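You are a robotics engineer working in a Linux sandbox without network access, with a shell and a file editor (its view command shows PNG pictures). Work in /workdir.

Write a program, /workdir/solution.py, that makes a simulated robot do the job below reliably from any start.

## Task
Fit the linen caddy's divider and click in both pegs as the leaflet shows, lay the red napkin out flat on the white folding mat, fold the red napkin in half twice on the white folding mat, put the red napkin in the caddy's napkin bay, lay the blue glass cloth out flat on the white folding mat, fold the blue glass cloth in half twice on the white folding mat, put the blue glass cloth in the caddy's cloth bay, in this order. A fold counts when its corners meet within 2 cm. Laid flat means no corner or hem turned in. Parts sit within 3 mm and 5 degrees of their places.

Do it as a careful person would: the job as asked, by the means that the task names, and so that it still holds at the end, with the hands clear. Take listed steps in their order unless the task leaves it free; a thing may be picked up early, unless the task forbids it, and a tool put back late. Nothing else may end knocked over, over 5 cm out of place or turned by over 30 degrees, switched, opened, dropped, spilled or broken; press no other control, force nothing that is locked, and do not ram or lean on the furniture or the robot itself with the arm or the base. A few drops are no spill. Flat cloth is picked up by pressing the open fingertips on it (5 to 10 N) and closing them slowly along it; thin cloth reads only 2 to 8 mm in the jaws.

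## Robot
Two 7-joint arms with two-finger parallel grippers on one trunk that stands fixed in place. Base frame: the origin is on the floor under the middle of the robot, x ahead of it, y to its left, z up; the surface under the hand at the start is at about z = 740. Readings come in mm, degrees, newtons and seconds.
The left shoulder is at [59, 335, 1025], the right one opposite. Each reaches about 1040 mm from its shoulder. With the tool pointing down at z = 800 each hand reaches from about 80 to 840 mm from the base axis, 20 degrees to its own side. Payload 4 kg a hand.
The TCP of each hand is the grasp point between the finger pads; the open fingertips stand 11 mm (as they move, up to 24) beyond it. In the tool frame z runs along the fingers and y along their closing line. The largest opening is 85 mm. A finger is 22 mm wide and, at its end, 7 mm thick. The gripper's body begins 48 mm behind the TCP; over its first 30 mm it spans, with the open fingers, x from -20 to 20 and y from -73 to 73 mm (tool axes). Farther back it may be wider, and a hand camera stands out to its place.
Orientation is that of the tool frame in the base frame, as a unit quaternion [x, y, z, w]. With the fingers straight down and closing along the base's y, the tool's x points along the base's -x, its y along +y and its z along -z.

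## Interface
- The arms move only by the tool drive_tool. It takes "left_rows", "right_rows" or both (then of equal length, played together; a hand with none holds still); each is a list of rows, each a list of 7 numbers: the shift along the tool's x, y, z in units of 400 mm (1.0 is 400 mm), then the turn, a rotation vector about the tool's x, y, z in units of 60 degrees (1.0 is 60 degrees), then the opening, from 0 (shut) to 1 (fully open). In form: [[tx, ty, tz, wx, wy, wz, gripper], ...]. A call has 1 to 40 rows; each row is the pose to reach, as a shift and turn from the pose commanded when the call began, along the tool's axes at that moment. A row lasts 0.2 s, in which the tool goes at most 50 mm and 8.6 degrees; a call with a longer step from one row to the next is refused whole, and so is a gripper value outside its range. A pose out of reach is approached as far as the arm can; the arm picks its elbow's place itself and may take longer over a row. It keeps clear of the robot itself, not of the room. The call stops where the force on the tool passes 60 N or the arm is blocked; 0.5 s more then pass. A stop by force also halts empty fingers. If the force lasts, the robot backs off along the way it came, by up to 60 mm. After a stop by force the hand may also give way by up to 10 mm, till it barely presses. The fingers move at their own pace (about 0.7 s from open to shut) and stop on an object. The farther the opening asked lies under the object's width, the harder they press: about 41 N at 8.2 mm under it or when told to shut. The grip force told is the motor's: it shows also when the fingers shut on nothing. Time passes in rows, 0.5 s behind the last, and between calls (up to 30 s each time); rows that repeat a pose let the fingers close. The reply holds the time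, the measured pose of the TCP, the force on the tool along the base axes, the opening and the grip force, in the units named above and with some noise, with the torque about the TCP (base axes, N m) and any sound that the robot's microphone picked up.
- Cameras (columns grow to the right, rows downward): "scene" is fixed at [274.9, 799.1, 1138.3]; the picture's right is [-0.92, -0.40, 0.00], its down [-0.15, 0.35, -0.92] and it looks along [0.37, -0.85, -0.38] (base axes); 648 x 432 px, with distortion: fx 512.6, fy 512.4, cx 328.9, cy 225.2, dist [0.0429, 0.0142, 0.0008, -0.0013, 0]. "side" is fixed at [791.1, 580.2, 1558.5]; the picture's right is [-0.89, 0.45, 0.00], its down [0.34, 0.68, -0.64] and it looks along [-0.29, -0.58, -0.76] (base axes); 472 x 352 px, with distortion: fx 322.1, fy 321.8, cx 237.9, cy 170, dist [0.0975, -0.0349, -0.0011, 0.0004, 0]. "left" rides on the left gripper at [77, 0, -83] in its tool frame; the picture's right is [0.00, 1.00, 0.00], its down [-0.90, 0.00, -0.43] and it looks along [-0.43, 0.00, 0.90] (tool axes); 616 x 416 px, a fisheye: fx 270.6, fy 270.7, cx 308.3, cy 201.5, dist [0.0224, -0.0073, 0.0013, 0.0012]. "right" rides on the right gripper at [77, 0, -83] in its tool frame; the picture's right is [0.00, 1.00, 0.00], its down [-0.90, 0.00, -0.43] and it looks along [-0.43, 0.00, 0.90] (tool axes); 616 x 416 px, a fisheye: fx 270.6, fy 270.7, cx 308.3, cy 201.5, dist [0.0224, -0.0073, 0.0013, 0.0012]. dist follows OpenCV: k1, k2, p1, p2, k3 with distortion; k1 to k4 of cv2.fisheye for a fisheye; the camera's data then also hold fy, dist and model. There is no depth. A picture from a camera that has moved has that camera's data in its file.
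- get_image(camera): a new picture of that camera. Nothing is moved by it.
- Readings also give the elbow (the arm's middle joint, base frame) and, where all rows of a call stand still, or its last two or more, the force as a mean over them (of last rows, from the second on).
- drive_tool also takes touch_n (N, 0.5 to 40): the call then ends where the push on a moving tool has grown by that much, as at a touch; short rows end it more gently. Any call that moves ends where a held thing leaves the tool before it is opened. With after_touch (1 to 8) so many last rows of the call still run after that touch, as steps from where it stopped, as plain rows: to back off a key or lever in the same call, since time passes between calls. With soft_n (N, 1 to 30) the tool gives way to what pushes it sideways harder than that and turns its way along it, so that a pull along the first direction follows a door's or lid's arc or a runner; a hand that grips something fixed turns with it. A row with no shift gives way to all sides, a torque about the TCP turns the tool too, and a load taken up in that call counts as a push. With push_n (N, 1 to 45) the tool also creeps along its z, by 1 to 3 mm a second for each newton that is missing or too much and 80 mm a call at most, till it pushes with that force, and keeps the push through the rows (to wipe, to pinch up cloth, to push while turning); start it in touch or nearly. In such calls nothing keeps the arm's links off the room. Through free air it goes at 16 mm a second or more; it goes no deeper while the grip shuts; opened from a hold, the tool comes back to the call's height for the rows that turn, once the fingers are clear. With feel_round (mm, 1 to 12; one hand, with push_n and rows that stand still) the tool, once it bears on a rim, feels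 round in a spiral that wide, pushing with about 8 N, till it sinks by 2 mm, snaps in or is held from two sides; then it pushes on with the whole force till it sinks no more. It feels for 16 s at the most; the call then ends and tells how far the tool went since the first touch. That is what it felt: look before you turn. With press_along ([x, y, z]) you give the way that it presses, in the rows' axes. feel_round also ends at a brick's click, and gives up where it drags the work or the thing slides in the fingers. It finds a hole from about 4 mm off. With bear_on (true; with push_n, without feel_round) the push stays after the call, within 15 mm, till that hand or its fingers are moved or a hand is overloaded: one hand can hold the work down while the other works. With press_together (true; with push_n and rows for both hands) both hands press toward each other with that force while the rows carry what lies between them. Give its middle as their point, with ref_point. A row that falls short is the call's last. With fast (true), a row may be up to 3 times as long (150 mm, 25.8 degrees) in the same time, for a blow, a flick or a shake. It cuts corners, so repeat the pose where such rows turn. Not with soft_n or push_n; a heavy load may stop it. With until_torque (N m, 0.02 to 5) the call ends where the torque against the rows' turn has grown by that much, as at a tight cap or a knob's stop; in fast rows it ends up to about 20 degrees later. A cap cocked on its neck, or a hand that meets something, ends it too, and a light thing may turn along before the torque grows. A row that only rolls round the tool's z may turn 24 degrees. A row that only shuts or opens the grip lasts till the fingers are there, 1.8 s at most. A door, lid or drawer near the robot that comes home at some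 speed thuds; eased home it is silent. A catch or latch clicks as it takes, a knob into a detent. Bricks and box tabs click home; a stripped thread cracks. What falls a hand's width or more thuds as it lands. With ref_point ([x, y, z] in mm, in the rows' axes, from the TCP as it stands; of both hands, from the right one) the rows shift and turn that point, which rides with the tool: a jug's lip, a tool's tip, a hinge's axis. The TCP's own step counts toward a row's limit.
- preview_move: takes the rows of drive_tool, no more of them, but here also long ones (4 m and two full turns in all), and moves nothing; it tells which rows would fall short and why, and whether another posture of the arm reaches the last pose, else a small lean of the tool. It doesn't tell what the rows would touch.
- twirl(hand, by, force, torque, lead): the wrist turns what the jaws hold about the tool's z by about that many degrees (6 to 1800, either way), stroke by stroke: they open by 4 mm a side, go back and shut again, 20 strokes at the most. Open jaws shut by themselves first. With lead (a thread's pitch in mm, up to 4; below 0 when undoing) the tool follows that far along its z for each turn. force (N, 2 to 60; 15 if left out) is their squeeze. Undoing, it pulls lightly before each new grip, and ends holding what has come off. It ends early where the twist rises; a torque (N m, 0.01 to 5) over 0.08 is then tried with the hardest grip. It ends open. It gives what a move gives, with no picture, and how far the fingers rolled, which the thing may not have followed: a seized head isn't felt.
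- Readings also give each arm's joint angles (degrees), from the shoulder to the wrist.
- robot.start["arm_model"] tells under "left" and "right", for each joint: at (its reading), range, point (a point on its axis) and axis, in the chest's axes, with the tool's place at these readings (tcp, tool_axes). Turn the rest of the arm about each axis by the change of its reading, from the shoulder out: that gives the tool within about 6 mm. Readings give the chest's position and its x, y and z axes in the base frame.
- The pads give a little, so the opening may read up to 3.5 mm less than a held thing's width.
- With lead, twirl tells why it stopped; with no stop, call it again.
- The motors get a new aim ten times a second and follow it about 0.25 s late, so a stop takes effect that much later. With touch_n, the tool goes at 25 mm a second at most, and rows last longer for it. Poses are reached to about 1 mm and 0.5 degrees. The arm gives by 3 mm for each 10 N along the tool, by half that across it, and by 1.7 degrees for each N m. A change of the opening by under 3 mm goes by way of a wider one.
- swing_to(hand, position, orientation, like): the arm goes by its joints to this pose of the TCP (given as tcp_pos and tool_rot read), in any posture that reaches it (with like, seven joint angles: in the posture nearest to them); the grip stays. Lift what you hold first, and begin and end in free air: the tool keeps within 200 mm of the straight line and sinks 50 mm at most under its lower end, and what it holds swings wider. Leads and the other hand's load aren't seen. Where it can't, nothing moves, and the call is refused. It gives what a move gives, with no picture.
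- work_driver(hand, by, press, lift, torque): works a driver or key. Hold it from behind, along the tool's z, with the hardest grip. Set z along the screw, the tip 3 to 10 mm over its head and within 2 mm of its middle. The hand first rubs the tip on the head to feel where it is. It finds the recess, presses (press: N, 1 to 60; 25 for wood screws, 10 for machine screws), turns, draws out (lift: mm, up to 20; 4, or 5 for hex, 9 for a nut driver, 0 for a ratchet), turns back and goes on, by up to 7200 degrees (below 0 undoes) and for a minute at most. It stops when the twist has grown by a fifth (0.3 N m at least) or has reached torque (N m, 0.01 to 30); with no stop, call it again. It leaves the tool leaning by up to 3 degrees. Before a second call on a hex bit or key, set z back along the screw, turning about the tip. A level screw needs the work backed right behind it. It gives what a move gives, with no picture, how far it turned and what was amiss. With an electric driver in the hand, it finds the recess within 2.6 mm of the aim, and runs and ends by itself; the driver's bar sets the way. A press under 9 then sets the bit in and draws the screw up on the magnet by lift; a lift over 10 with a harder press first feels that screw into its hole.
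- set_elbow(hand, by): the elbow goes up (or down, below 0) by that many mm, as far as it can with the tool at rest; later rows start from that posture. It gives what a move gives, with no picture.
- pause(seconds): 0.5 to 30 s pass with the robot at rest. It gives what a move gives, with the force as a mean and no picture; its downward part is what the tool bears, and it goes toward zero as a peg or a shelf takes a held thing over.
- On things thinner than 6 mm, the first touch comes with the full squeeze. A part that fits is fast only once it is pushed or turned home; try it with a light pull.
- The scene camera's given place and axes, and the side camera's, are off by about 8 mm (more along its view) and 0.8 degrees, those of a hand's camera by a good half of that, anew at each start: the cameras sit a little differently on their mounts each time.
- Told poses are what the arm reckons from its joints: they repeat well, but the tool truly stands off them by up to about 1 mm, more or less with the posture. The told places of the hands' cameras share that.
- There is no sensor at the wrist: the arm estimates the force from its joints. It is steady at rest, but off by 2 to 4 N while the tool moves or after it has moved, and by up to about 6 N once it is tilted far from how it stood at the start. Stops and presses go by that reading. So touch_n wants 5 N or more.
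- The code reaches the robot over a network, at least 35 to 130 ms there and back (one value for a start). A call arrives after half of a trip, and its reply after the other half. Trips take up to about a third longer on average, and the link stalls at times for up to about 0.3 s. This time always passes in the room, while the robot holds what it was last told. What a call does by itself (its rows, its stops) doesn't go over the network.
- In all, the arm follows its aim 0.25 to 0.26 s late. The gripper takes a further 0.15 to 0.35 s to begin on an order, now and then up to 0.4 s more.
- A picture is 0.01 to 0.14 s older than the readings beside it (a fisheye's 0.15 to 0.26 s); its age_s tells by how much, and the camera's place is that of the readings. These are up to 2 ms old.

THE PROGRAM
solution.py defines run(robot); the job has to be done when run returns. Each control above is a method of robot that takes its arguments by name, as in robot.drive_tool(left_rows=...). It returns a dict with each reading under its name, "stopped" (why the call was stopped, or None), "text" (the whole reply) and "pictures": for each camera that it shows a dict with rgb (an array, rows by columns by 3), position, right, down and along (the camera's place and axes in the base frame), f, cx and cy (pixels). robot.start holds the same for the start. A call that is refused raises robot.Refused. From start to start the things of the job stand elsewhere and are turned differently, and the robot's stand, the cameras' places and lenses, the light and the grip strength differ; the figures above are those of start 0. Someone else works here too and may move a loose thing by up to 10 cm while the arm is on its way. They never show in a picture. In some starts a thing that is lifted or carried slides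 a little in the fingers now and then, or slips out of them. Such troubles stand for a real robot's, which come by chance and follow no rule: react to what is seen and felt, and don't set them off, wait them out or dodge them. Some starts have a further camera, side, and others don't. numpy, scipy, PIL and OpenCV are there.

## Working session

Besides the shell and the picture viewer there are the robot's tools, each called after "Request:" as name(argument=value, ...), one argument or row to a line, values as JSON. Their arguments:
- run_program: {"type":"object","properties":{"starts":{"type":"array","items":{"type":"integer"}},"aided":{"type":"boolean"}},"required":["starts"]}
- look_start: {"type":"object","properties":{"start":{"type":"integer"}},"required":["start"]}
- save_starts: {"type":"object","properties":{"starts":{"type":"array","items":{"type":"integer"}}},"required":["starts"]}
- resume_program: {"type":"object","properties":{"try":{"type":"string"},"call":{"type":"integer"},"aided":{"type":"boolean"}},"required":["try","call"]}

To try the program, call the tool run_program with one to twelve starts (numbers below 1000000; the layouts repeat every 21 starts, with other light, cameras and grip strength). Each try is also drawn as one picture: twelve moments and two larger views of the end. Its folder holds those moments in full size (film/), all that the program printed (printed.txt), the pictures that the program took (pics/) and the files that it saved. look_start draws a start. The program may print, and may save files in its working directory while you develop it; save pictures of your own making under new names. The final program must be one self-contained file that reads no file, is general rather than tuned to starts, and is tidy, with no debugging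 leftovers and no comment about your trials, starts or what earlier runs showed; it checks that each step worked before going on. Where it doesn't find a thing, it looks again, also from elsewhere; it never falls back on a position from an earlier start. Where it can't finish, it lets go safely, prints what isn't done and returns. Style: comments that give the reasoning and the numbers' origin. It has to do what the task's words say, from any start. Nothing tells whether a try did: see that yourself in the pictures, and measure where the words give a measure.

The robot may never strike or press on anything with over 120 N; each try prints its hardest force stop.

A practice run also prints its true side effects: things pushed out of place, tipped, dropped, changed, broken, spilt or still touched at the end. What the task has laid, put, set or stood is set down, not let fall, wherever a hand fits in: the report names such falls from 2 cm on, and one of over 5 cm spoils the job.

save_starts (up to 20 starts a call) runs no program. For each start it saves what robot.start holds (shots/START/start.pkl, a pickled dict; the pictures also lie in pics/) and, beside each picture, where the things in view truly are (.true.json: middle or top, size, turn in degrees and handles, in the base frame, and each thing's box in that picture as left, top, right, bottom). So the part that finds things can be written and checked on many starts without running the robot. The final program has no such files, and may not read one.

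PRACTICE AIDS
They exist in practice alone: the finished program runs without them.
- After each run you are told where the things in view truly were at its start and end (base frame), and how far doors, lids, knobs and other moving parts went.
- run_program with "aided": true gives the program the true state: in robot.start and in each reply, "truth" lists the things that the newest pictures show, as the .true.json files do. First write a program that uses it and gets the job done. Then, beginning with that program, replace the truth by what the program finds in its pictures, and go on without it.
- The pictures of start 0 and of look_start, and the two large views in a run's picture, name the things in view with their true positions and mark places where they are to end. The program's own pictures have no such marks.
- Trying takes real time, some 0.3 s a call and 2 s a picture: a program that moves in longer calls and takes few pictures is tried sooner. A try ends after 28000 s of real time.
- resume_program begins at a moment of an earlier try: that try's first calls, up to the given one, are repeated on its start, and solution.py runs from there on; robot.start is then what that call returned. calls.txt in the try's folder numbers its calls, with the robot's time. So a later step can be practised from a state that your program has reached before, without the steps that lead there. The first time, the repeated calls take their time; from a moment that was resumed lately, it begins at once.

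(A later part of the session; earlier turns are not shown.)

Request:
run_program(
  starts=[2520,2542,2565,2587,2609,2633,2656,2678,2701,2725,2747,2763],
  aided=true,
)

```text
start 2520: the program ran to its end; ended at 557 s after 235 calls; force stops 0; side effects: none; picture: runs/073_start2520/film.png
truly, at the start (base frame, mm): caddy divider middle [737.0, -29.0, 779.0], turned -86.0 degrees; red marker peg middle [802.0, -79.0, 754.0], turned -17.0 degrees; blue marker peg middle [627.0, -158.0, 756.0], turned 151.0 degrees; red napkin middle [448.0, -328.0, 759.0], its own corners [[470.0, -340.0, 741.0], [372.0, -248.0, 741.0], [367.0, -292.0, 741.0], [442.0, -377.0, 741.0]], 25% lying open; white folding mat top [497.0, -35.0, 742.0], turned 90.0 degrees; caddy's napkin bay top [439.0, 253.0, 744.0], turned 90.0 degrees; blue glass cloth middle [591.0, -462.0, 762.0], its own corners [[521.0, -461.0, 743.0], [560.0, -524.0, 741.0], [642.0, -514.0, 741.0], [577.0, -440.0, 741.0]], 23% lying open; caddy's cloth bay top [635.0, 253.0, 744.0], turned 90.0 degrees; linen caddy middle [537.0, 265.0, 760.0], turned 0.0 degrees; parts holder middle [720.0, -30.0, 754.0], turned -86.0 degrees
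truly, at the end (base frame, mm): caddy divider middle [737.0, -29.0, 779.0], turned -86.0 degrees; red marker peg middle [802.0, -79.0, 754.0], turned -17.0 degrees; blue marker peg middle [422.0, -745.0, 750.0], turned -171.0 degrees; red napkin middle [425.0, -39.0, 745.0], its own corners [[360.0, -196.0, 744.0], [351.0, -185.0, 743.0], [356.0, 104.0, 757.0], [373.0, 90.0, 746.0]], 50% lying open; white folding mat top [497.0, -35.0, 742.0], turned 90.0 degrees; caddy's napkin bay top [439.0, 253.0, 744.0], turned 90.0 degrees; blue glass cloth middle [591.0, -462.0, 762.0], its own corners [[521.0, -461.0, 743.0], [560.0, -524.0, 741.0], [642.0, -514.0, 741.0], [577.0, -440.0, 741.0]], 23% lying open; caddy's cloth bay top [635.0, 253.0, 744.0], turned 90.0 degrees; linen caddy middle [537.0, 265.0, 760.0], turned 0.0 degrees; parts holder middle [720.0, -30.0, 754.0], turned -86.0 degrees; leaflet middle [966.0, 133.0, 873.0], turned -90.0 degrees; descaler carton middle [439.0, 540.0, 749.0], turned -4.0 degrees; test strip case middle [564.0, 545.0, 748.0], turned 5.0 degrees
truly, parts that move: brown mailer right inner wall turns from 90 (shut) to 0 (open) degrees: 0 at the start, 0 to 0 on the way, 0 at the end; brown mailer right wall top turns from 90 (shut) to 0 (open) degrees: 0 at the start, 0 to 0 on the way, 0 at the end; brown mailer right outer wall turns from 90 (shut) to 0 (open) degrees: -0 at the start, -0 to -0 on the way, -0 at the end; brown mailer right back ear turns from 90 (shut) to 0 (open) degrees: 0 at the start, 0 to 0 on the way, 0 at the end; brown mailer right front ear turns from 90 (shut) to 0 (open) degrees: -0 at the start, -0 to -0 on the way, -0 at the end

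start 2542: the program ran to its end; ended at 616 s after 248 calls; force stops 0; side effects: none; picture: runs/073_start2542/film.png
truly, at the start (base frame, mm): caddy divider middle [625.0, -135.0, 779.0], turned -90.0 degrees; red marker peg middle [500.0, -258.0, 756.0], turned -87.0 degrees; blue marker peg middle [430.0, -168.0, 756.0], turned 79.0 degrees; red napkin middle [348.0, -428.0, 759.0], its own corners [[370.0, -440.0, 741.0], [273.0, -348.0, 741.0], [267.0, -392.0, 741.0], [342.0, -476.0, 741.0]], 25% lying open; white folding mat top [398.0, -135.0, 742.0], turned 90.0 degrees; caddy's napkin bay top [339.0, 153.0, 744.0], turned 90.0 degrees; blue glass cloth middle [491.0, -562.0, 762.0], its own corners [[421.0, -561.0, 743.0], [461.0, -624.0, 741.0], [543.0, -614.0, 741.0], [477.0, -540.0, 741.0]], 23% lying open; caddy's cloth bay top [535.0, 153.0, 744.0], turned 90.0 degrees; leaflet middle [778.0, -20.0, 873.0], turned -98.0 degrees; parts holder middle [608.0, -135.0, 754.0], turned -90.0 degrees; linen caddy middle [437.0, 166.0, 760.0], turned 0.0 degrees
truly, at the end (base frame, mm): caddy divider middle [625.0, -135.0, 779.0], turned -90.0 degrees; red marker peg middle [562.0, -172.0, 752.0], turned 30.0 degrees; blue marker peg middle [344.0, -714.0, 750.0], turned 100.0 degrees; red napkin middle [348.0, -428.0, 759.0], its own corners [[370.0, -440.0, 741.0], [271.0, -349.0, 741.0], [267.0, -392.0, 741.0], [342.0, -476.0, 741.0]], 26% lying open; white folding mat top [398.0, -135.0, 742.0], turned 90.0 degrees; caddy's napkin bay top [337.0, 160.0, 744.0], turned 89.0 degrees; blue glass cloth middle [482.0, -138.0, 745.0], its own corners [[536.0, -290.0, 749.0], [533.0, -293.0, 743.0], [567.0, 4.0, 747.0],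 [538.0, 16.0, 746.0]], 54% lying open; caddy's cloth bay top [533.0, 156.0, 744.0], turned 89.0 degrees; parts holder middle [608.0, -135.0, 754.0], turned -90.0 degrees; leaflet middle [778.0, -20.0, 873.0], turned -98.0 degrees
truly, parts that move: brown mailer right inner wall turns from 90 (shut) to 0 (open) degrees: 0 at the start, 0 to 0 on the way, 0 at the end; brown mailer right back ear turns from 90 (shut) to 0 (open) degrees: 0 at the start, 0 to 0 on the way, 0 at the end; brown mailer right wall top turns from 90 (shut) to 0 (open) degrees: 0 at the start, 0 to 0 on the way, 0 at the end; brown mailer right lid wing turns from 90 (shut) to 0 (open) degrees: 0 at the start, 0 to 0 on the way, 0 at the end; brown mailer right outer wall turns from 90 (shut) to 0 (open) degrees: -0 at the start, -0 to -0 on the way, -0 at the end; brown mailer right front ear turns from 90 (shut) to 0 (open) degrees: -0 at the start, -0 to -0 on the way, -0 at the end

start 2565: the program ran to its end; ended at 422 s after 173 calls; force stops 0; side effects: none; picture: runs/073_start2565/film.png
truly, at the start (base frame, mm): caddy divider middle [685.0, -76.0, 779.0], turned -94.0 degrees; red marker peg middle [747.0, -62.0, 754.0], turned 161.0 degrees; blue marker peg middle [669.0, 115.0, 754.0], turned 66.0 degrees; red napkin middle [398.0, -328.0, 759.0], its own corners [[420.0, -340.0, 741.0], [323.0, -248.0, 741.0], [317.0, -292.0, 741.0], [392.0, -376.0, 741.0]], 25% lying open; white folding mat top [448.0, -35.0, 742.0], turned 90.0 degrees; caddy's napkin bay top [389.0, 253.0, 744.0], turned 90.0 degrees; blue glass cloth middle [541.0, -462.0, 762.0], its own corners [[471.0, -461.0, 743.0], [511.0, -524.0, 741.0], [593.0, -514.0, 741.0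], [527.0, -440.0, 741.0]], 23% lying open; caddy's cloth bay top [585.0, 253.0, 744.0], turned 90.0 degrees; linen caddy middle [487.0, 266.0, 760.0], turned 0.0 degrees; parts holder middle [668.0, -74.0, 754.0], turned -94.0 degrees; leaflet middle [884.0, -2.0, 873.0], turned -89.0 degrees
truly, at the end (base frame, mm): caddy divider middle [685.0, -76.0, 779.0], turned -94.0 degrees; red marker peg middle [747.0, -62.0, 754.0], turned 161.0 degrees; blue marker peg middle [669.0, 115.0, 754.0], turned 66.0 degrees; red napkin middle [359.0, -46.0, 746.0], its own corners [[301.0, -194.0, 743.0], [278.0, 92.0, 749.0], [303.0, 106.0, 743.0], [307.0, -191.0, 748.0]], 50% lying open; white folding mat top [448.0, -35.0, 742.0], turned 90.0 degrees; caddy's napkin bay top [389.0, 253.0, 744.0], turned 90.0 degrees; blue glass cloth middle [541.0, -462.0, 762.0], its own corners [[471.0, -461.0, 743.0], [511.0, -524.0, 741.0], [593.0, -514.0, 741.0], [527.0, -440.0, 741.0]], 23% lying open; caddy's cloth bay top [585.0, 253.0, 744.0], turned 90.0 degrees; test strip case middle [514.0, 545.0, 748.0], turned 5.0 degrees; descaler carton middle [389.0, 540.0, 749.0], turned -4.0 degrees; brown mailer right inner wall middle [412.0, 652.0, 741.0], turned to 0.0 degrees (shut 90.0, open 0.0); brown mailer right wall top middle [412.0, 689.0, 741.0], turned to 0.0 degrees (shut 90.0, open 0.0); brown mailer right outer wall middle [412.0, 727.0, 741.0], turned to -0.0 degrees (shut 90.0, open 0.0); brown mailer right back ear middle [499.0, 741.0, 741.0], turned to 0.0 degrees (shut 90.0, open 0.0); brown mailer right lid wing middle [587.0, 748.0, 741.0], turned to 0.0 degrees (shut 90.0, open 0.0); brown mailer right front ear middle [325.0, 741.0, 741.0], turned to -0.0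 degrees (shut 90.0, open 0.0)
truly, parts that move: brown mailer right inner wall turns from 90 (shut) to 0 (open) degrees: 0 at the start, 0 to 0 on the way, 0 at the end; brown mailer right wall top turns from 90 (shut) to 0 (open) degrees: 0 at the start, 0 to 0 on the way, 0 at the end; brown mailer right outer wall turns from 90 (shut) to 0 (open) degrees: -0 at the start, -0 to -0 on the way, -0 at the end; brown mailer right back ear turns from 90 (shut) to 0 (open) degrees: 0 at the start, 0 to 0 on the way, 0 at the end; brown mailer right lid wing turns from 90 (shut) to 0 (open) degrees: 0 at the start, 0 to 0 on the way, 0 at the end; brown mailer right front ear turns from 90 (shut) to 0 (open) degrees: -0 at the start, -0 to -0 on the way, -0 at the end

start 2587: the program ran to its end; ended at 349 s after 139 calls; force stops 0; side effects: none; picture: runs/073_start2587/film.png
truly, at the start (base frame, mm): caddy divider middle [725.0, -135.0, 779.0], turned -90.0 degrees; red marker peg middle [611.0, -268.0, 756.0], turned 0.0 degrees; blue marker peg middle [779.0, 4.0, 754.0], turned -92.0 degrees; red napkin middle [448.0, -428.0, 759.0], its own corners [[470.0, -440.0, 741.0], [372.0, -348.0, 741.0], [367.0, -392.0, 741.0], [442.0, -477.0, 741.0]], 25% lying open; white folding mat top [497.0, -135.0, 742.0], turned 90.0 degrees; caddy's napkin bay top [439.0, 153.0, 744.0], turned 90.0 degrees; blue glass cloth middle [591.0, -562.0, 762.0], its own corners [[521.0, -561.0, 743.0], [560.0, -624.0, 741.0], [642.0, -614.0, 741.0], [577.0, -540.0, 741.0]], 23% lying open; caddy's cloth bay top [635.0, 153.0, 744.0], turned 90.0 degrees; linen caddy middle [537.0, 165.0, 760.0], turned 0.0 degrees; parts holder middle [708.0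, -135.0, 754.0], turned -90.0 degrees
truly, at the end (base frame, mm): caddy divider middle [725.0, -135.0, 779.0], turned -90.0 degrees; red marker peg middle [417.0, -802.0, 750.0], turned -1.0 degrees; blue marker peg middle [779.0, 4.0, 754.0], turned -92.0 degrees; red napkin middle [449.0, -428.0, 759.0], its own corners [[470.0, -440.0, 741.0], [381.0, -344.0, 741.0], [367.0, -392.0, 741.0], [442.0, -477.0, 741.0]], 26% lying open; white folding mat top [497.0, -135.0, 742.0], turned 90.0 degrees; caddy's napkin bay top [439.0, 153.0, 744.0], turned 90.0 degrees; blue glass cloth middle [441.0, -135.0, 746.0], its own corners [[387.0, -294.0, 746.0], [380.0, -293.0, 749.0], [379.0, 17.0, 743.0], [371.0, 12.0, 743.0]], 49% lying open; caddy's cloth bay top [635.0, 153.0, 744.0], turned 90.0 degrees; brown mailer right inner wall middle [462.0, 552.0, 741.0], turned to 0.0 degrees (shut 90.0, open 0.0); brown mailer right wall top middle [462.0, 589.0, 741.0], turned to 0.0 degrees (shut 90.0, open 0.0); descaler carton middle [439.0, 440.0, 749.0], turned -4.0 degrees; brown mailer right outer wall middle [462.0, 627.0, 741.0], turned to -0.0 degrees (shut 90.0, open 0.0); test strip case middle [564.0, 445.0, 748.0], turned 5.0 degrees; brown mailer right back ear middle [549.0, 641.0, 741.0], turned to 0.0 degrees (shut 90.0, open 0.0); brown mailer right front ear middle [375.0, 641.0, 741.0], turned to -0.0 degrees (shut 90.0, open 0.0); brown mailer right lid wing middle [637.0, 647.0, 741.0], turned to 0.0 degrees (shut 90.0, open 0.0)
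truly, parts that move: brown mailer right inner wall turns from 90 (shut) to 0 (open) degrees: 0 at the start, 0 to 0 on the way, 0 at the end; brown mailer right wall top turns from 90 (shut) to 0 (open) degrees: 0 at the start, 0 to 0 on the way, 0 at the end; brown mailer right outer wall turns from 90 (shut) to 0 (open) degrees: -0 at the start, -0 to -0 on the way, -0 at the end; brown mailer right back ear turns from 90 (shut) to 0 (open) degrees: 0 at the start, 0 to 0 on the way, 0 at the end; brown mailer right front ear turns from 90 (shut) to 0 (open) degrees: -0 at the start, -0 to -0 on the way, -0 at the end; brown mailer right lid wing turns from 90 (shut) to 0 (open) degrees: 0 at the start, 0 to 0 on the way, 0 at the end

start 2609: the program ran to its end; ended at 615 s after 272 calls; force stops 0; side effects: none; picture: runs/073_start2609/film.png
truly, at the start (base frame, mm): caddy divider middle [771.0, -146.0, 779.0], turned -90.0 degrees; red marker peg middle [860.0, -223.0, 754.0], turned 11.0 degrees; blue marker peg middle [665.0, -257.0, 756.0], turned -58.0 degrees; red napkin middle [498.0, -478.0, 759.0], its own corners [[520.0, -490.0, 741.0], [422.0, -398.0, 741.0], [417.0, -442.0, 741.0], [492.0, -527.0, 741.0]], 25% lying open; white folding mat top [547.0, -185.0, 742.0], turned 90.0 degrees; caddy's napkin bay top [489.0, 103.0, 744.0], turned 90.0 degrees; blue glass cloth middle [641.0, -612.0, 762.0], its own corners [[571.0, -611.0, 743.0], [610.0, -674.0, 741.0], [692.0, -664.0, 741.0], [627.0, -590.0, 741.0]], 23% lying open; caddy's cloth bay top [685.0, 103.0, 744.0], turned 90.0 degrees; linen caddy middle [587.0, 115.0, 760.0], turned 0.0 degrees; parts holder middle [754.0, -146.0, 754.0], turned -90.0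 degrees
truly, at the end (base frame, mm): caddy divider middle [771.0, -146.0, 779.0], turned -90.0 degrees; red marker peg middle [860.0, -223.0, 754.0], turned 11.0 degrees; blue marker peg middle [463.0, -734.0, 750.0], turned -11.0 degrees; red napkin middle [478.0, -186.0, 745.0], its own corners [[410.0, -30.0, 743.0], [404.0, -39.0, 751.0], [408.0, -325.0, 755.0], [410.0, -321.0, 743.0]], 52% lying open; white folding mat top [547.0, -185.0, 742.0], turned 90.0 degrees; caddy's napkin bay top [489.0, 103.0, 744.0], turned 90.0 degrees; blue glass cloth middle [641.0, -612.0, 762.0], its own corners [[571.0, -611.0, 743.0], [610.0, -674.0, 741.0], [692.0, -664.0, 741.0], [627.0, -590.0, 741.0]], 23% lying open; caddy's cloth bay top [685.0, 103.0, 744.0], turned 90.0 degrees; parts holder middle [754.0, -146.0, 754.0], turned -90.0 degrees; leaflet middle [996.0, -119.0, 873.0], turned -93.0 degrees
truly, parts that move: brown mailer right inner wall turns from 90 (shut) to 0 (open) degrees: 0 at the start, 0 to 0 on the way, 0 at the end; brown mailer right wall top turns from 90 (shut) to 0 (open) degrees: 0 at the start, 0 to 0 on the way, 0 at the end; brown mailer right outer wall turns from 90 (shut) to 0 (open) degrees: -0 at the start, -0 to -0 on the way, -0 at the end; brown mailer right front ear turns from 90 (shut) to 0 (open) degrees: -0 at the start, -0 to -0 on the way, -0 at the end; brown mailer right back ear turns from 90 (shut) to 0 (open) degrees: 0 at the start, 0 to 0 on the way, 0 at the end; brown mailer front wall turns from 90 (shut) to 0 (open) degrees: 0 at the start, 0 to 0 on the way, 0 at the end

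start 2633: the program ran to its end; ended at 473 s after 207 calls; force stops 0; side effects: none; picture: runs/073_start2633/film.png
truly, at the start (base frame, mm): caddy divider middle [718.0, -97.0, 779.0], turned -89.0 degrees; red marker peg middle [721.0, -231.0, 754.0], turned 170.0 degrees; blue marker peg middle [798.0, -93.0, 754.0], turned -102.0 degrees; red napkin middle [448.0, -378.0, 759.0], its own corners [[470.0, -390.0, 741.0], [372.0, -298.0, 741.0], [367.0, -342.0, 741.0], [442.0, -427.0, 741.0]], 25% lying open; white folding mat top [497.0, -85.0, 742.0], turned 90.0 degrees; caddy's napkin bay top [439.0, 203.0, 744.0], turned 90.0 degrees; blue glass cloth middle [591.0, -512.0, 762.0], its own corners [[521.0, -511.0, 743.0], [560.0, -574.0, 741.0], [642.0, -564.0, 741.0], [577.0, -490.0, 741.0]], 23% lying open; caddy's cloth bay top [635.0, 203.0, 744.0], turned 90.0 degrees; linen caddy middle [537.0, 215.0, 760.0], turned 0.0 degrees; parts holder middle [701.0, -97.0, 754.0], turned -89.0 degrees
truly, at the end (base frame, mm): caddy divider middle [718.0, -97.0, 779.0], turned -89.0 degrees; red marker peg middle [721.0, -231.0, 754.0], turned 170.0 degrees; blue marker peg middle [798.0, -93.0, 754.0], turned -102.0 degrees; red napkin middle [448.0, -378.0, 759.0], its own corners [[470.0, -390.0, 741.0], [372.0, -299.0, 741.0], [367.0, -342.0, 741.0], [442.0, -427.0, 741.0]], 26% lying open; white folding mat top [497.0, -85.0, 742.0], turned 90.0 degrees; caddy's napkin bay top [440.0, 203.0, 744.0], turned 90.0 degrees; blue glass cloth middle [671.0, 182.0, 757.0], its own corners [[562.0, 280.0, 768.0], [777.0, 221.0, 742.0], [741.0, 185.0, 750.0], [568.0, 273.0, 746.0]], 42% lying open; caddy's cloth bay top [636.0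, 203.0, 744.0], turned 90.0 degrees; linen caddy middle [538.0, 216.0, 760.0], turned 0.0 degrees; test strip case middle [564.0, 495.0, 748.0], turned 5.0 degrees; descaler carton middle [439.0, 490.0, 749.0], turned -4.0 degrees
truly, parts that move: brown mailer right inner wall turns from 90 (shut) to 0 (open) degrees: 0 at the start, 0 to 0 on the way, 0 at the end; brown mailer right wall top turns from 90 (shut) to 0 (open) degrees: 0 at the start, 0 to 0 on the way, 0 at the end; brown mailer right outer wall turns from 90 (shut) to 0 (open) degrees: -0 at the start, -0 to -0 on the way, -0 at the end; brown mailer right back ear turns from 90 (shut) to 0 (open) degrees: 0 at the start, 0 to 0 on the way, 0 at the end; brown mailer right front ear turns from 90 (shut) to 0 (open) degrees: -0 at the start, -0 to -0 on the way, -0 at the end; brown mailer right lid wing turns from 90 (shut) to 0 (open) degrees: 0 at the start, 0 to 0 on the way, 0 at the end

start 2656: the program ran to its end; ended at 378 s after 153 calls; force stops 2, the hardest at 74 N; side effects: none; picture: runs/073_start2656/film.png
truly, at the start (base frame, mm): caddy divider middle [820.0, -142.0, 779.0], turned -88.0 degrees; red marker peg middle [867.0, -1.0, 754.0], turned -16.0 degrees; blue marker peg middle [627.0, -163.0, 756.0], turned 10.0 degrees; red napkin middle [548.0, -378.0, 759.0], its own corners [[570.0, -390.0, 741.0], [473.0, -298.0, 741.0], [467.0, -342.0, 741.0], [542.0, -426.0, 741.0]], 25% lying open; white folding mat top [598.0, -85.0, 742.0], turned 90.0 degrees; caddy's napkin bay top [539.0, 203.0, 744.0], turned 90.0 degrees; blue glass cloth middle [691.0, -511.0, 762.0], its own corners [[621.0, -511.0, 743.0], [661.0, -574.0, 741.0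], [743.0, -564.0, 741.0], [677.0, -490.0, 741.0]], 23% lying open; caddy's cloth bay top [735.0, 203.0, 744.0], turned 90.0 degrees; linen caddy middle [637.0, 216.0, 760.0], turned 0.0 degrees
truly, at the end (base frame, mm): caddy divider middle [820.0, -142.0, 779.0], turned -88.0 degrees; red marker peg middle [867.0, -1.0, 754.0], turned -16.0 degrees; blue marker peg middle [528.0, -782.0, 754.0], turned 17.0 degrees; red napkin middle [677.0, -73.0, 745.0], its own corners [[665.0, 11.0, 760.0], [610.0, 103.0, 745.0], [536.0, -154.0, 756.0], [731.0, -242.0, 743.0]], 66% lying open; white folding mat top [598.0, -85.0, 742.0], turned 90.0 degrees; caddy's napkin bay top [540.0, 203.0, 744.0], turned 90.0 degrees; blue glass cloth middle [691.0, -511.0, 762.0], its own corners [[621.0, -511.0, 743.0], [661.0, -574.0, 741.0], [743.0, -564.0, 741.0], [677.0, -490.0, 741.0]], 23% lying open; caddy's cloth bay top [736.0, 203.0, 744.0], turned 90.0 degrees; descaler carton middle [539.0, 490.0, 749.0], turned -4.0 degrees; brown mailer right inner wall middle [562.0, 602.0, 741.0], turned to 0.0 degrees (shut 90.0, open 0.0); brown mailer right wall top middle [562.0, 639.0, 741.0], turned to 0.0 degrees (shut 90.0, open 0.0); brown mailer right front ear middle [475.0, 691.0, 741.0], turned to -0.0 degrees (shut 90.0, open 0.0); brown mailer right outer wall middle [562.0, 677.0, 741.0], turned to -0.0 degrees (shut 90.0, open 0.0); test strip case middle [664.0, 495.0, 748.0], turned 5.0 degrees; brown mailer right back ear middle [649.0, 691.0, 741.0], turned to 0.0 degrees (shut 90.0, open 0.0); brown mailer front wall middle [473.0, 810.0, 741.0], turned to 0.0 degrees (shut 90.0, open 0.0)
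truly, parts that move: brown mailer right inner wall turns from 90 (shut) to 0 (open) degrees: 0 at the start, 0 to 0 on the way, 0 at the end; brown mailer right wall top turns from 90 (shut) to 0 (open) degrees: 0 at the start, 0 to 0 on the way, 0 at the end; brown mailer right front ear turns from 90 (shut) to 0 (open) degrees: -0 at the start, -0 to -0 on the way, -0 at the end; brown mailer right outer wall turns from 90 (shut) to 0 (open) degrees: -0 at the start, -0 to -0 on the way, -0 at the end; brown mailer right back ear turns from 90 (shut) to 0 (open) degrees: 0 at the start, 0 to 0 on the way, 0 at the end; brown mailer front wall turns from 90 (shut) to 0 (open) degrees: 0 at the start, 0 to 0 on the way, 0 at the end

start 2678: the program ran to its end; ended at 358 s after 157 calls; force stops 2, the hardest at 64 N; side effects: none; picture: runs/073_start2678/film.png
truly, at the start (base frame, mm): caddy divider middle [825.0, -35.0, 779.0], turned -90.0 degrees; red marker peg middle [662.0, -164.0, 756.0], turned -58.0 degrees; blue marker peg middle [897.0, 54.0, 754.0], turned -162.0 degrees; red napkin middle [548.0, -328.0, 759.0], its own corners [[570.0, -340.0, 741.0], [473.0, -248.0, 741.0], [467.0, -292.0, 741.0], [542.0, -376.0, 741.0]], 25% lying open; white folding mat top [598.0, -35.0, 742.0], turned 90.0 degrees; caddy's napkin bay top [539.0, 253.0, 744.0], turned 90.0 degrees; blue glass cloth middle [691.0, -461.0, 762.0], its own corners [[621.0, -461.0, 743.0], [661.0, -524.0, 741.0], [743.0, -514.0, 741.0], [677.0, -440.0, 741.0]], 23% lying open; caddy's cloth bay top [735.0, 253.0, 744.0], turned 90.0 degrees; linen caddy middle [637.0, 266.0, 760.0], turned 0.0 degrees
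truly, at the end (base frame, mm): caddy divider middle [825.0, -35.0, 779.0], turned -90.0 degrees; red marker peg middle [529.0, -688.0, 750.0], turned -30.0 degrees; blue marker peg middle [897.0, 54.0, 754.0], turned -162.0 degrees; red napkin middle [548.0, -328.0, 759.0], its own corners [[570.0, -340.0, 741.0], [472.0, -249.0, 741.0], [467.0, -292.0, 741.0], [542.0, -376.0, 741.0]], 26% lying open; white folding mat top [598.0, -35.0, 742.0], turned 90.0 degrees; caddy's napkin bay top [539.0, 253.0, 744.0], turned 90.0 degrees; blue glass cloth middle [635.0, -16.0, 763.0], its own corners [[560.0, -48.0, 746.0], [746.0, -135.0, 746.0], [537.0, 21.0, 743.0], [728.0, 88.0, 757.0]], 37% lying open; caddy's cloth bay top [735.0, 253.0, 744.0], turned 90.0 degrees; descaler carton middle [539.0, 540.0, 749.0], turned -4.0 degrees; brown mailer right inner wall middle [562.0, 652.0, 741.0], turned to 0.0 degrees (shut 90.0, open 0.0); brown mailer right wall top middle [562.0, 689.0, 741.0], turned to 0.0 degrees (shut 90.0, open 0.0); test strip case middle [664.0, 545.0, 748.0], turned 5.0 degrees; brown mailer right front ear middle [475.0, 741.0, 741.0], turned to -0.0 degrees (shut 90.0, open 0.0); brown mailer right outer wall middle [562.0, 727.0, 741.0], turned to -0.0 degrees (shut 90.0, open 0.0); brown mailer right back ear middle [649.0, 741.0, 741.0], turned to 0.0 degrees (shut 90.0, open 0.0); linen caddy middle [637.0, 266.0, 760.0], turned 0.0 degrees
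truly, parts that move: brown mailer right inner wall turns from 90 (shut) to 0 (open) degrees: 0 at the start, 0 to 0 on the way, 0 at the end; brown mailer right wall top turns from 90 (shut) to 0 (open) degrees: 0 at the start, 0 to 0 on the way, 0 at the end; brown mailer right front ear turns from 90 (shut) to 0 (open) degrees: -0 at the start, -0 to -0 on the way, -0 at the end; brown mailer right outer wall turns from 90 (shut) to 0 (open) degrees: -0 at the start, -0 to -0 on the way, -0 at the end; brown mailer right back ear turns from 90 (shut) to 0 (open) degrees: 0 at the start, 0 to 0 on the way, 0 at the end

start 2701: the program ran to its end; ended at 657 s after 284 calls; force stops 0; side effects: none; picture: runs/073_start2701/film.png
truly, at the start (base frame, mm): caddy divider middle [687.0, -114.0, 779.0], turned -94.0 degrees; red marker peg middle [701.0, -278.0, 754.0], turned -161.0 degrees; blue marker peg middle [740.0, -220.0, 754.0], turned 172.0 degrees; red napkin middle [398.0, -428.0, 759.0], its own corners [[420.0, -440.0, 741.0], [322.0, -348.0, 741.0], [317.0, -392.0, 741.0], [392.0, -477.0, 741.0]], 25% lying open; white folding mat top [447.0, -135.0, 742.0], turned 90.0 degrees; caddy's napkin bay top [389.0, 153.0, 744.0], turned 90.0 degrees; blue glass cloth middle [541.0, -562.0, 762.0], its own corners [[471.0, -561.0, 743.0], [510.0, -624.0, 741.0], [592.0, -614.0, 741.0], [527.0, -540.0, 741.0]], 23% lying open; caddy's cloth bay top [585.0, 153.0, 744.0], turned 90.0 degrees; linen caddy middle [487.0, 165.0, 760.0], turned 0.0 degrees; parts holder middle [670.0, -113.0, 754.0], turned -94.0 degrees
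truly, at the end (base frame, mm): caddy divider middle [687.0, -114.0, 779.0], turned -94.0 degrees; red marker peg middle [701.0, -278.0, 754.0], turned -161.0 degrees; blue marker peg middle [740.0, -220.0, 754.0], turned 172.0 degrees; red napkin middle [373.0, -144.0, 745.0], its own corners [[310.0, -287.0, 743.0], [301.0, -279.0, 743.0], [303.0, -4.0, 753.0], [310.0, -1.0, 752.0]], 50% lying open; white folding mat top [447.0, -135.0, 742.0], turned 90.0 degrees; caddy's napkin bay top [389.0, 153.0, 744.0], turned 90.0 degrees; blue glass cloth middle [541.0, -562.0, 762.0], its own corners [[471.0, -561.0, 743.0], [510.0, -624.0, 741.0], [592.0, -614.0, 741.0], [527.0, -540.0, 741.0]], 23% lying open; caddy's cloth bay top [585.0, 153.0, 744.0], turned 90.0 degrees; parts holder middle [670.0, -113.0, 754.0], turned -94.0 degrees; leaflet middle [885.0, -145.0, 873.0], turned -89.0 degrees
truly, parts that move: brown mailer right inner wall turns from 90 (shut) to 0 (open) degrees: 0 at the start, 0 to 0 on the way, 0 at the end; brown mailer right wall top turns from 90 (shut) to 0 (open) degrees: 0 at the start, 0 to 0 on the way, 0 at the end; brown mailer right outer wall turns from 90 (shut) to 0 (open) degrees: -0 at the start, -0 to -0 on the way, -0 at the end; brown mailer right back ear turns from 90 (shut) to 0 (open) degrees: 0 at the start, 0 to 0 on the way, 0 at the end; brown mailer right lid wing turns from 90 (shut) to 0 (open) degrees: 0 at the start, 0 to 0 on the way, 0 at the end; brown mailer right front ear turns from 90 (shut) to 0 (open) degrees: -0 at the start, -0 to -0 on the way, -0 at the end

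start 2725: the program ran to its end; ended at 438 s after 182 calls; force stops 0; side effects: none; picture: runs/073_start2725/film.png
truly, at the start (base frame, mm): caddy divider middle [674.0, 15.0, 779.0], turned -90.0 degrees; red marker peg middle [752.0, -23.0, 754.0], turned -85.0 degrees; blue marker peg middle [514.0, -17.0, 756.0], turned -7.0 degrees; red napkin middle [398.0, -278.0, 759.0], its own corners [[420.0, -290.0, 741.0], [323.0, -198.0, 741.0], [317.0, -242.0, 741.0], [392.0, -326.0, 741.0]], 25% lying open; white folding mat top [447.0, 15.0, 742.0], turned 90.0 degrees; caddy's napkin bay top [389.0, 303.0, 744.0], turned 90.0 degrees; blue glass cloth middle [541.0, -412.0, 762.0], its own corners [[471.0, -411.0, 743.0], [511.0, -474.0, 741.0], [593.0, -464.0, 741.0], [527.0, -390.0, 741.0]], 23% lying open; caddy's cloth bay top [585.0, 303.0, 744.0], turned 90.0 degrees; linen caddy middle [487.0, 316.0, 760.0], turned 0.0 degrees; parts holder middle [657.0, 15.0, 754.0], turned -90.0 degrees
truly, at the end (base frame, mm): caddy divider middle [674.0, 15.0, 779.0], turned -90.0 degrees; red marker peg middle [752.0, -23.0, 754.0], turned -85.0 degrees; blue marker peg middle [371.0, -648.0, 754.0], turned 16.0 degrees; red napkin middle [400.0, -278.0, 759.0], its own corners [[420.0, -290.0, 741.0], [357.0, -180.0, 741.0], [317.0, -242.0, 741.0], [392.0, -326.0, 741.0]], 25% lying open; white folding mat top [447.0, 15.0, 742.0], turned 90.0 degrees; caddy's napkin bay top [389.0, 303.0, 744.0], turned 90.0 degrees; blue glass cloth middle [385.0, 9.0, 746.0], its own corners [[319.0, 164.0, 743.0], [323.0, 157.0, 758.0], [322.0, -145.0, 744.0], [325.0, -142.0, 743.0]], 50% lying open; caddy's cloth bay top [585.0, 303.0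, 744.0], turned 90.0 degrees; test strip case middle [514.0, 595.0, 748.0], turned 5.0 degrees; descaler carton middle [389.0, 590.0, 749.0], turned -4.0 degrees; brown mailer right inner wall middle [412.0, 702.0, 741.0], turned to 0.0 degrees (shut 90.0, open 0.0); linen caddy middle [487.0, 316.0, 760.0], turned 0.0 degrees; brown mailer right wall top middle [412.0, 739.0, 741.0], turned to 0.0 degrees (shut 90.0, open 0.0); brown mailer right outer wall middle [412.0, 777.0, 741.0], turned to -0.0 degrees (shut 90.0, open 0.0); brown mailer right back ear middle [499.0, 791.0, 741.0], turned to 0.0 degrees (shut 90.0, open 0.0); brown mailer right lid wing middle [587.0, 798.0, 741.0], turned to 0.0 degrees (shut 90.0, open 0.0)
truly, parts that move: brown mailer right inner wall turns from 90 (shut) to 0 (open) degrees: 0 at the start, 0 to 0 on the way, 0 at the end; brown mailer right wall top turns from 90 (shut) to 0 (open) degrees: 0 at the start, 0 to 0 on the way, 0 at the end; brown mailer right outer wall turns from 90 (shut) to 0 (open) degrees: -0 at the start, -0 to -0 on the way, -0 at the end; brown mailer right back ear turns from 90 (shut) to 0 (open) degrees: 0 at the start, 0 to 0 on the way, 0 at the end; brown mailer right lid wing turns from 90 (shut) to 0 (open) degrees: 0 at the start, 0 to 0 on the way, 0 at the end

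start 2747: the program ran to its end; ended at 660 s after 282 calls; force stops 0; side effects: none; picture: runs/073_start2747/film.png
truly, at the start (base frame, mm): caddy divider middle [777.0, -136.0, 779.0], turned -93.0 degrees; red marker peg middle [601.0, -160.0, 756.0], turned 90.0 degrees; blue marker peg middle [607.0, -221.0, 756.0], turned -49.0 degrees; red napkin middle [498.0, -428.0, 759.0], its own corners [[520.0, -440.0, 741.0], [423.0, -348.0, 741.0], [417.0, -392.0, 741.0], [492.0, -476.0, 741.0]], 25% lying open; white folding mat top [548.0, -135.0, 742.0], turned 90.0 degrees; caddy's napkin bay top [489.0, 153.0, 744.0], turned 90.0 degrees; blue glass cloth middle [641.0, -562.0, 762.0], its own corners [[571.0, -561.0, 743.0], [611.0, -624.0, 741.0], [693.0, -614.0, 741.0], [627.0, -540.0, 741.0]], 23% lying open; caddy's cloth bay top [685.0, 153.0, 744.0], turned 90.0 degrees; descaler carton middle [489.0, 440.0, 749.0], turned -4.0 degrees; brown mailer right inner wall middle [512.0, 552.0, 741.0], turned to 0.0 degrees (shut 90.0, open 0.0); brown mailer right wall top middle [512.0, 589.0, 741.0], turned to 0.0 degrees (shut 90.0, open 0.0); brown mailer right outer wall middle [512.0, 627.0, 741.0], turned to -0.0 degrees (shut 90.0, open 0.0); test strip case middle [614.0, 445.0, 748.0], turned 5.0 degrees; brown mailer right front ear middle [425.0, 641.0, 741.0], turned to -0.0 degrees (shut 90.0, open 0.0); brown mailer right back ear middle [599.0, 641.0, 741.0], turned to 0.0 degrees (shut 90.0, open 0.0); brown mailer right lid wing middle [687.0, 648.0, 741.0], turned to 0.0 degrees (shut 90.0, open 0.0)
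truly, at the end (base frame, mm): caddy divider middle [777.0, -136.0, 779.0], turned -93.0 degrees; red marker peg middle [475.0, -730.0, 750.0], turned 45.0 degrees; blue marker peg middle [391.0, -643.0, 750.0], turned 20.0 degrees; red napkin middle [473.0, -127.0, 745.0], its own corners [[411.0, 22.0, 743.0], [402.0, 17.0, 760.0], [401.0, -270.0, 751.0], [410.0, -268.0, 743.0]], 51% lying open; white folding mat top [548.0, -135.0, 742.0], turned 90.0 degrees; caddy's napkin bay top [489.0, 153.0, 744.0], turned 90.0 degrees; blue glass cloth middle [641.0, -562.0, 762.0], its own corners [[571.0, -561.0, 743.0], [611.0, -624.0, 741.0], [693.0, -614.0, 741.0], [627.0, -540.0, 741.0]], 23% lying open; caddy's cloth bay top [685.0, 153.0, 744.0], turned 90.0 degrees; linen caddy middle [587.0, 166.0, 760.0], turned 0.0 degrees; parts holder middle [760.0, -135.0, 754.0], turned -93.0 degrees; leaflet middle [949.0, -73.0, 873.0], turned -100.0 degrees; descaler carton middle [489.0, 440.0, 749.0], turned -4.0 degrees; test strip case middle [614.0, 445.0, 748.0], turned 5.0 degrees
truly, parts that move: brown mailer right inner wall turns from 90 (shut) to 0 (open) degrees: 0 at the start, 0 to 0 on the way, 0 at the end; brown mailer right wall top turns from 90 (shut) to 0 (open) degrees: 0 at the start, 0 to 0 on the way, 0 at the end; brown mailer right outer wall turns from 90 (shut) to 0 (open) degrees: -0 at the start, -0 to -0 on the way, -0 at the end; brown mailer right front ear turns from 90 (shut) to 0 (open) degrees: -0 at the start, -0 to -0 on the way, -0 at the end; brown mailer right back ear turns from 90 (shut) to 0 (open) degrees: 0 at the start, 0 to 0 on the way, 0 at the end; brown mailer right lid wing turns from 90 (shut) to 0 (open) degrees: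 0 at the start, 0 to 0 on the way, 0 at the end; brown mailer front wall turns from 90 (shut) to 0 (open) degrees: 0 at the start, 0 to 0 on the way, 0 at the end

start 2763: the program ran to its end; ended at 538 s after 232 calls; force stops 0; side effects: none; picture: runs/073_start2763/film.png
truly, at the start (base frame, mm): caddy divider middle [625.0, -135.0, 779.0], turned -90.0 degrees; red marker peg middle [664.0, -152.0, 754.0], turned 131.0 degrees; blue marker peg middle [619.0, -276.0, 754.0], turned -166.0 degrees; red napkin middle [348.0, -428.0, 759.0], its own corners [[370.0, -440.0, 741.0], [272.0, -348.0, 741.0], [267.0, -392.0, 741.0], [342.0, -477.0, 741.0]], 25% lying open; white folding mat top [397.0, -135.0, 742.0], turned 90.0 degrees; caddy's napkin bay top [339.0, 153.0, 744.0], turned 90.0 degrees; blue glass cloth middle [491.0, -562.0, 762.0], its own corners [[421.0, -561.0, 743.0], [460.0, -624.0, 741.0], [542.0, -614.0, 741.0], [477.0, -540.0, 741.0]], 23% lying open; caddy's cloth bay top [535.0, 153.0, 744.0], turned 90.0 degrees; test strip case middle [464.0, 445.0, 748.0], turned 5.0 degrees; descaler carton middle [339.0, 440.0, 749.0], turned -4.0 degrees; brown mailer right inner wall middle [362.0, 552.0, 741.0], turned to 0.0 degrees (shut 90.0, open 0.0); brown mailer right lid wing middle [537.0, 647.0, 741.0], turned to 0.0 degrees (shut 90.0, open 0.0); brown mailer right back ear middle [449.0, 641.0, 741.0], turned to 0.0 degrees (shut 90.0, open 0.0); brown mailer right wall top middle [362.0, 589.0, 741.0], turned to 0.0 degrees (shut 90.0, open 0.0); brown mailer right outer wall middle [362.0, 627.0, 741.0], turned to -0.0 degrees (shut 90.0, open 0.0)
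truly, at the end (base frame, mm): caddy divider middle [625.0, -135.0, 779.0], turned -90.0 degrees; red marker peg middle [664.0, -152.0, 754.0], turned 131.0 degrees; blue marker peg middle [619.0, -276.0, 754.0], turned -166.0 degrees; red napkin middle [348.0, -428.0, 759.0], its own corners [[370.0, -440.0, 741.0], [272.0, -350.0, 741.0], [267.0, -392.0, 741.0], [342.0, -477.0, 741.0]], 26% lying open; white folding mat top [397.0, -135.0, 742.0], turned 90.0 degrees; caddy's napkin bay top [339.0, 153.0, 744.0], turned 90.0 degrees; blue glass cloth middle [447.0, -141.0, 745.0], its own corners [[510.0, -301.0, 753.0], [507.0, -293.0, 743.0], [509.0, 14.0, 743.0], [523.0, 4.0, 743.0]], 51% lying open; caddy's cloth bay top [535.0, 153.0, 744.0], turned 90.0 degrees; parts holder middle [608.0, -135.0, 754.0], turned -90.0 degrees; leaflet middle [824.0, -42.0, 873.0], turned -85.0 degrees
truly, parts that move: brown mailer right inner wall turns from 90 (shut) to 0 (open) degrees: 0 at the start, 0 to 0 on the way, 0 at the end; brown mailer right lid wing turns from 90 (shut) to 0 (open) degrees: 0 at the start, 0 to 0 on the way, 0 at the end; brown mailer right back ear turns from 90 (shut) to 0 (open) degrees: 0 at the start, 0 to 0 on the way, 0 at the end; brown mailer right wall top turns from 90 (shut) to 0 (open) degrees: 0 at the start, 0 to 0 on the way, 0 at the end; brown mailer right outer wall turns from 90 (shut) to 0 (open) degrees: -0 at the start, -0 to -0 on the way, -0 at the end; brown mailer right front ear turns from 90 (shut) to 0 (open) degrees: -0 at the start, -0 to -0 on the way, -0 at the end
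```

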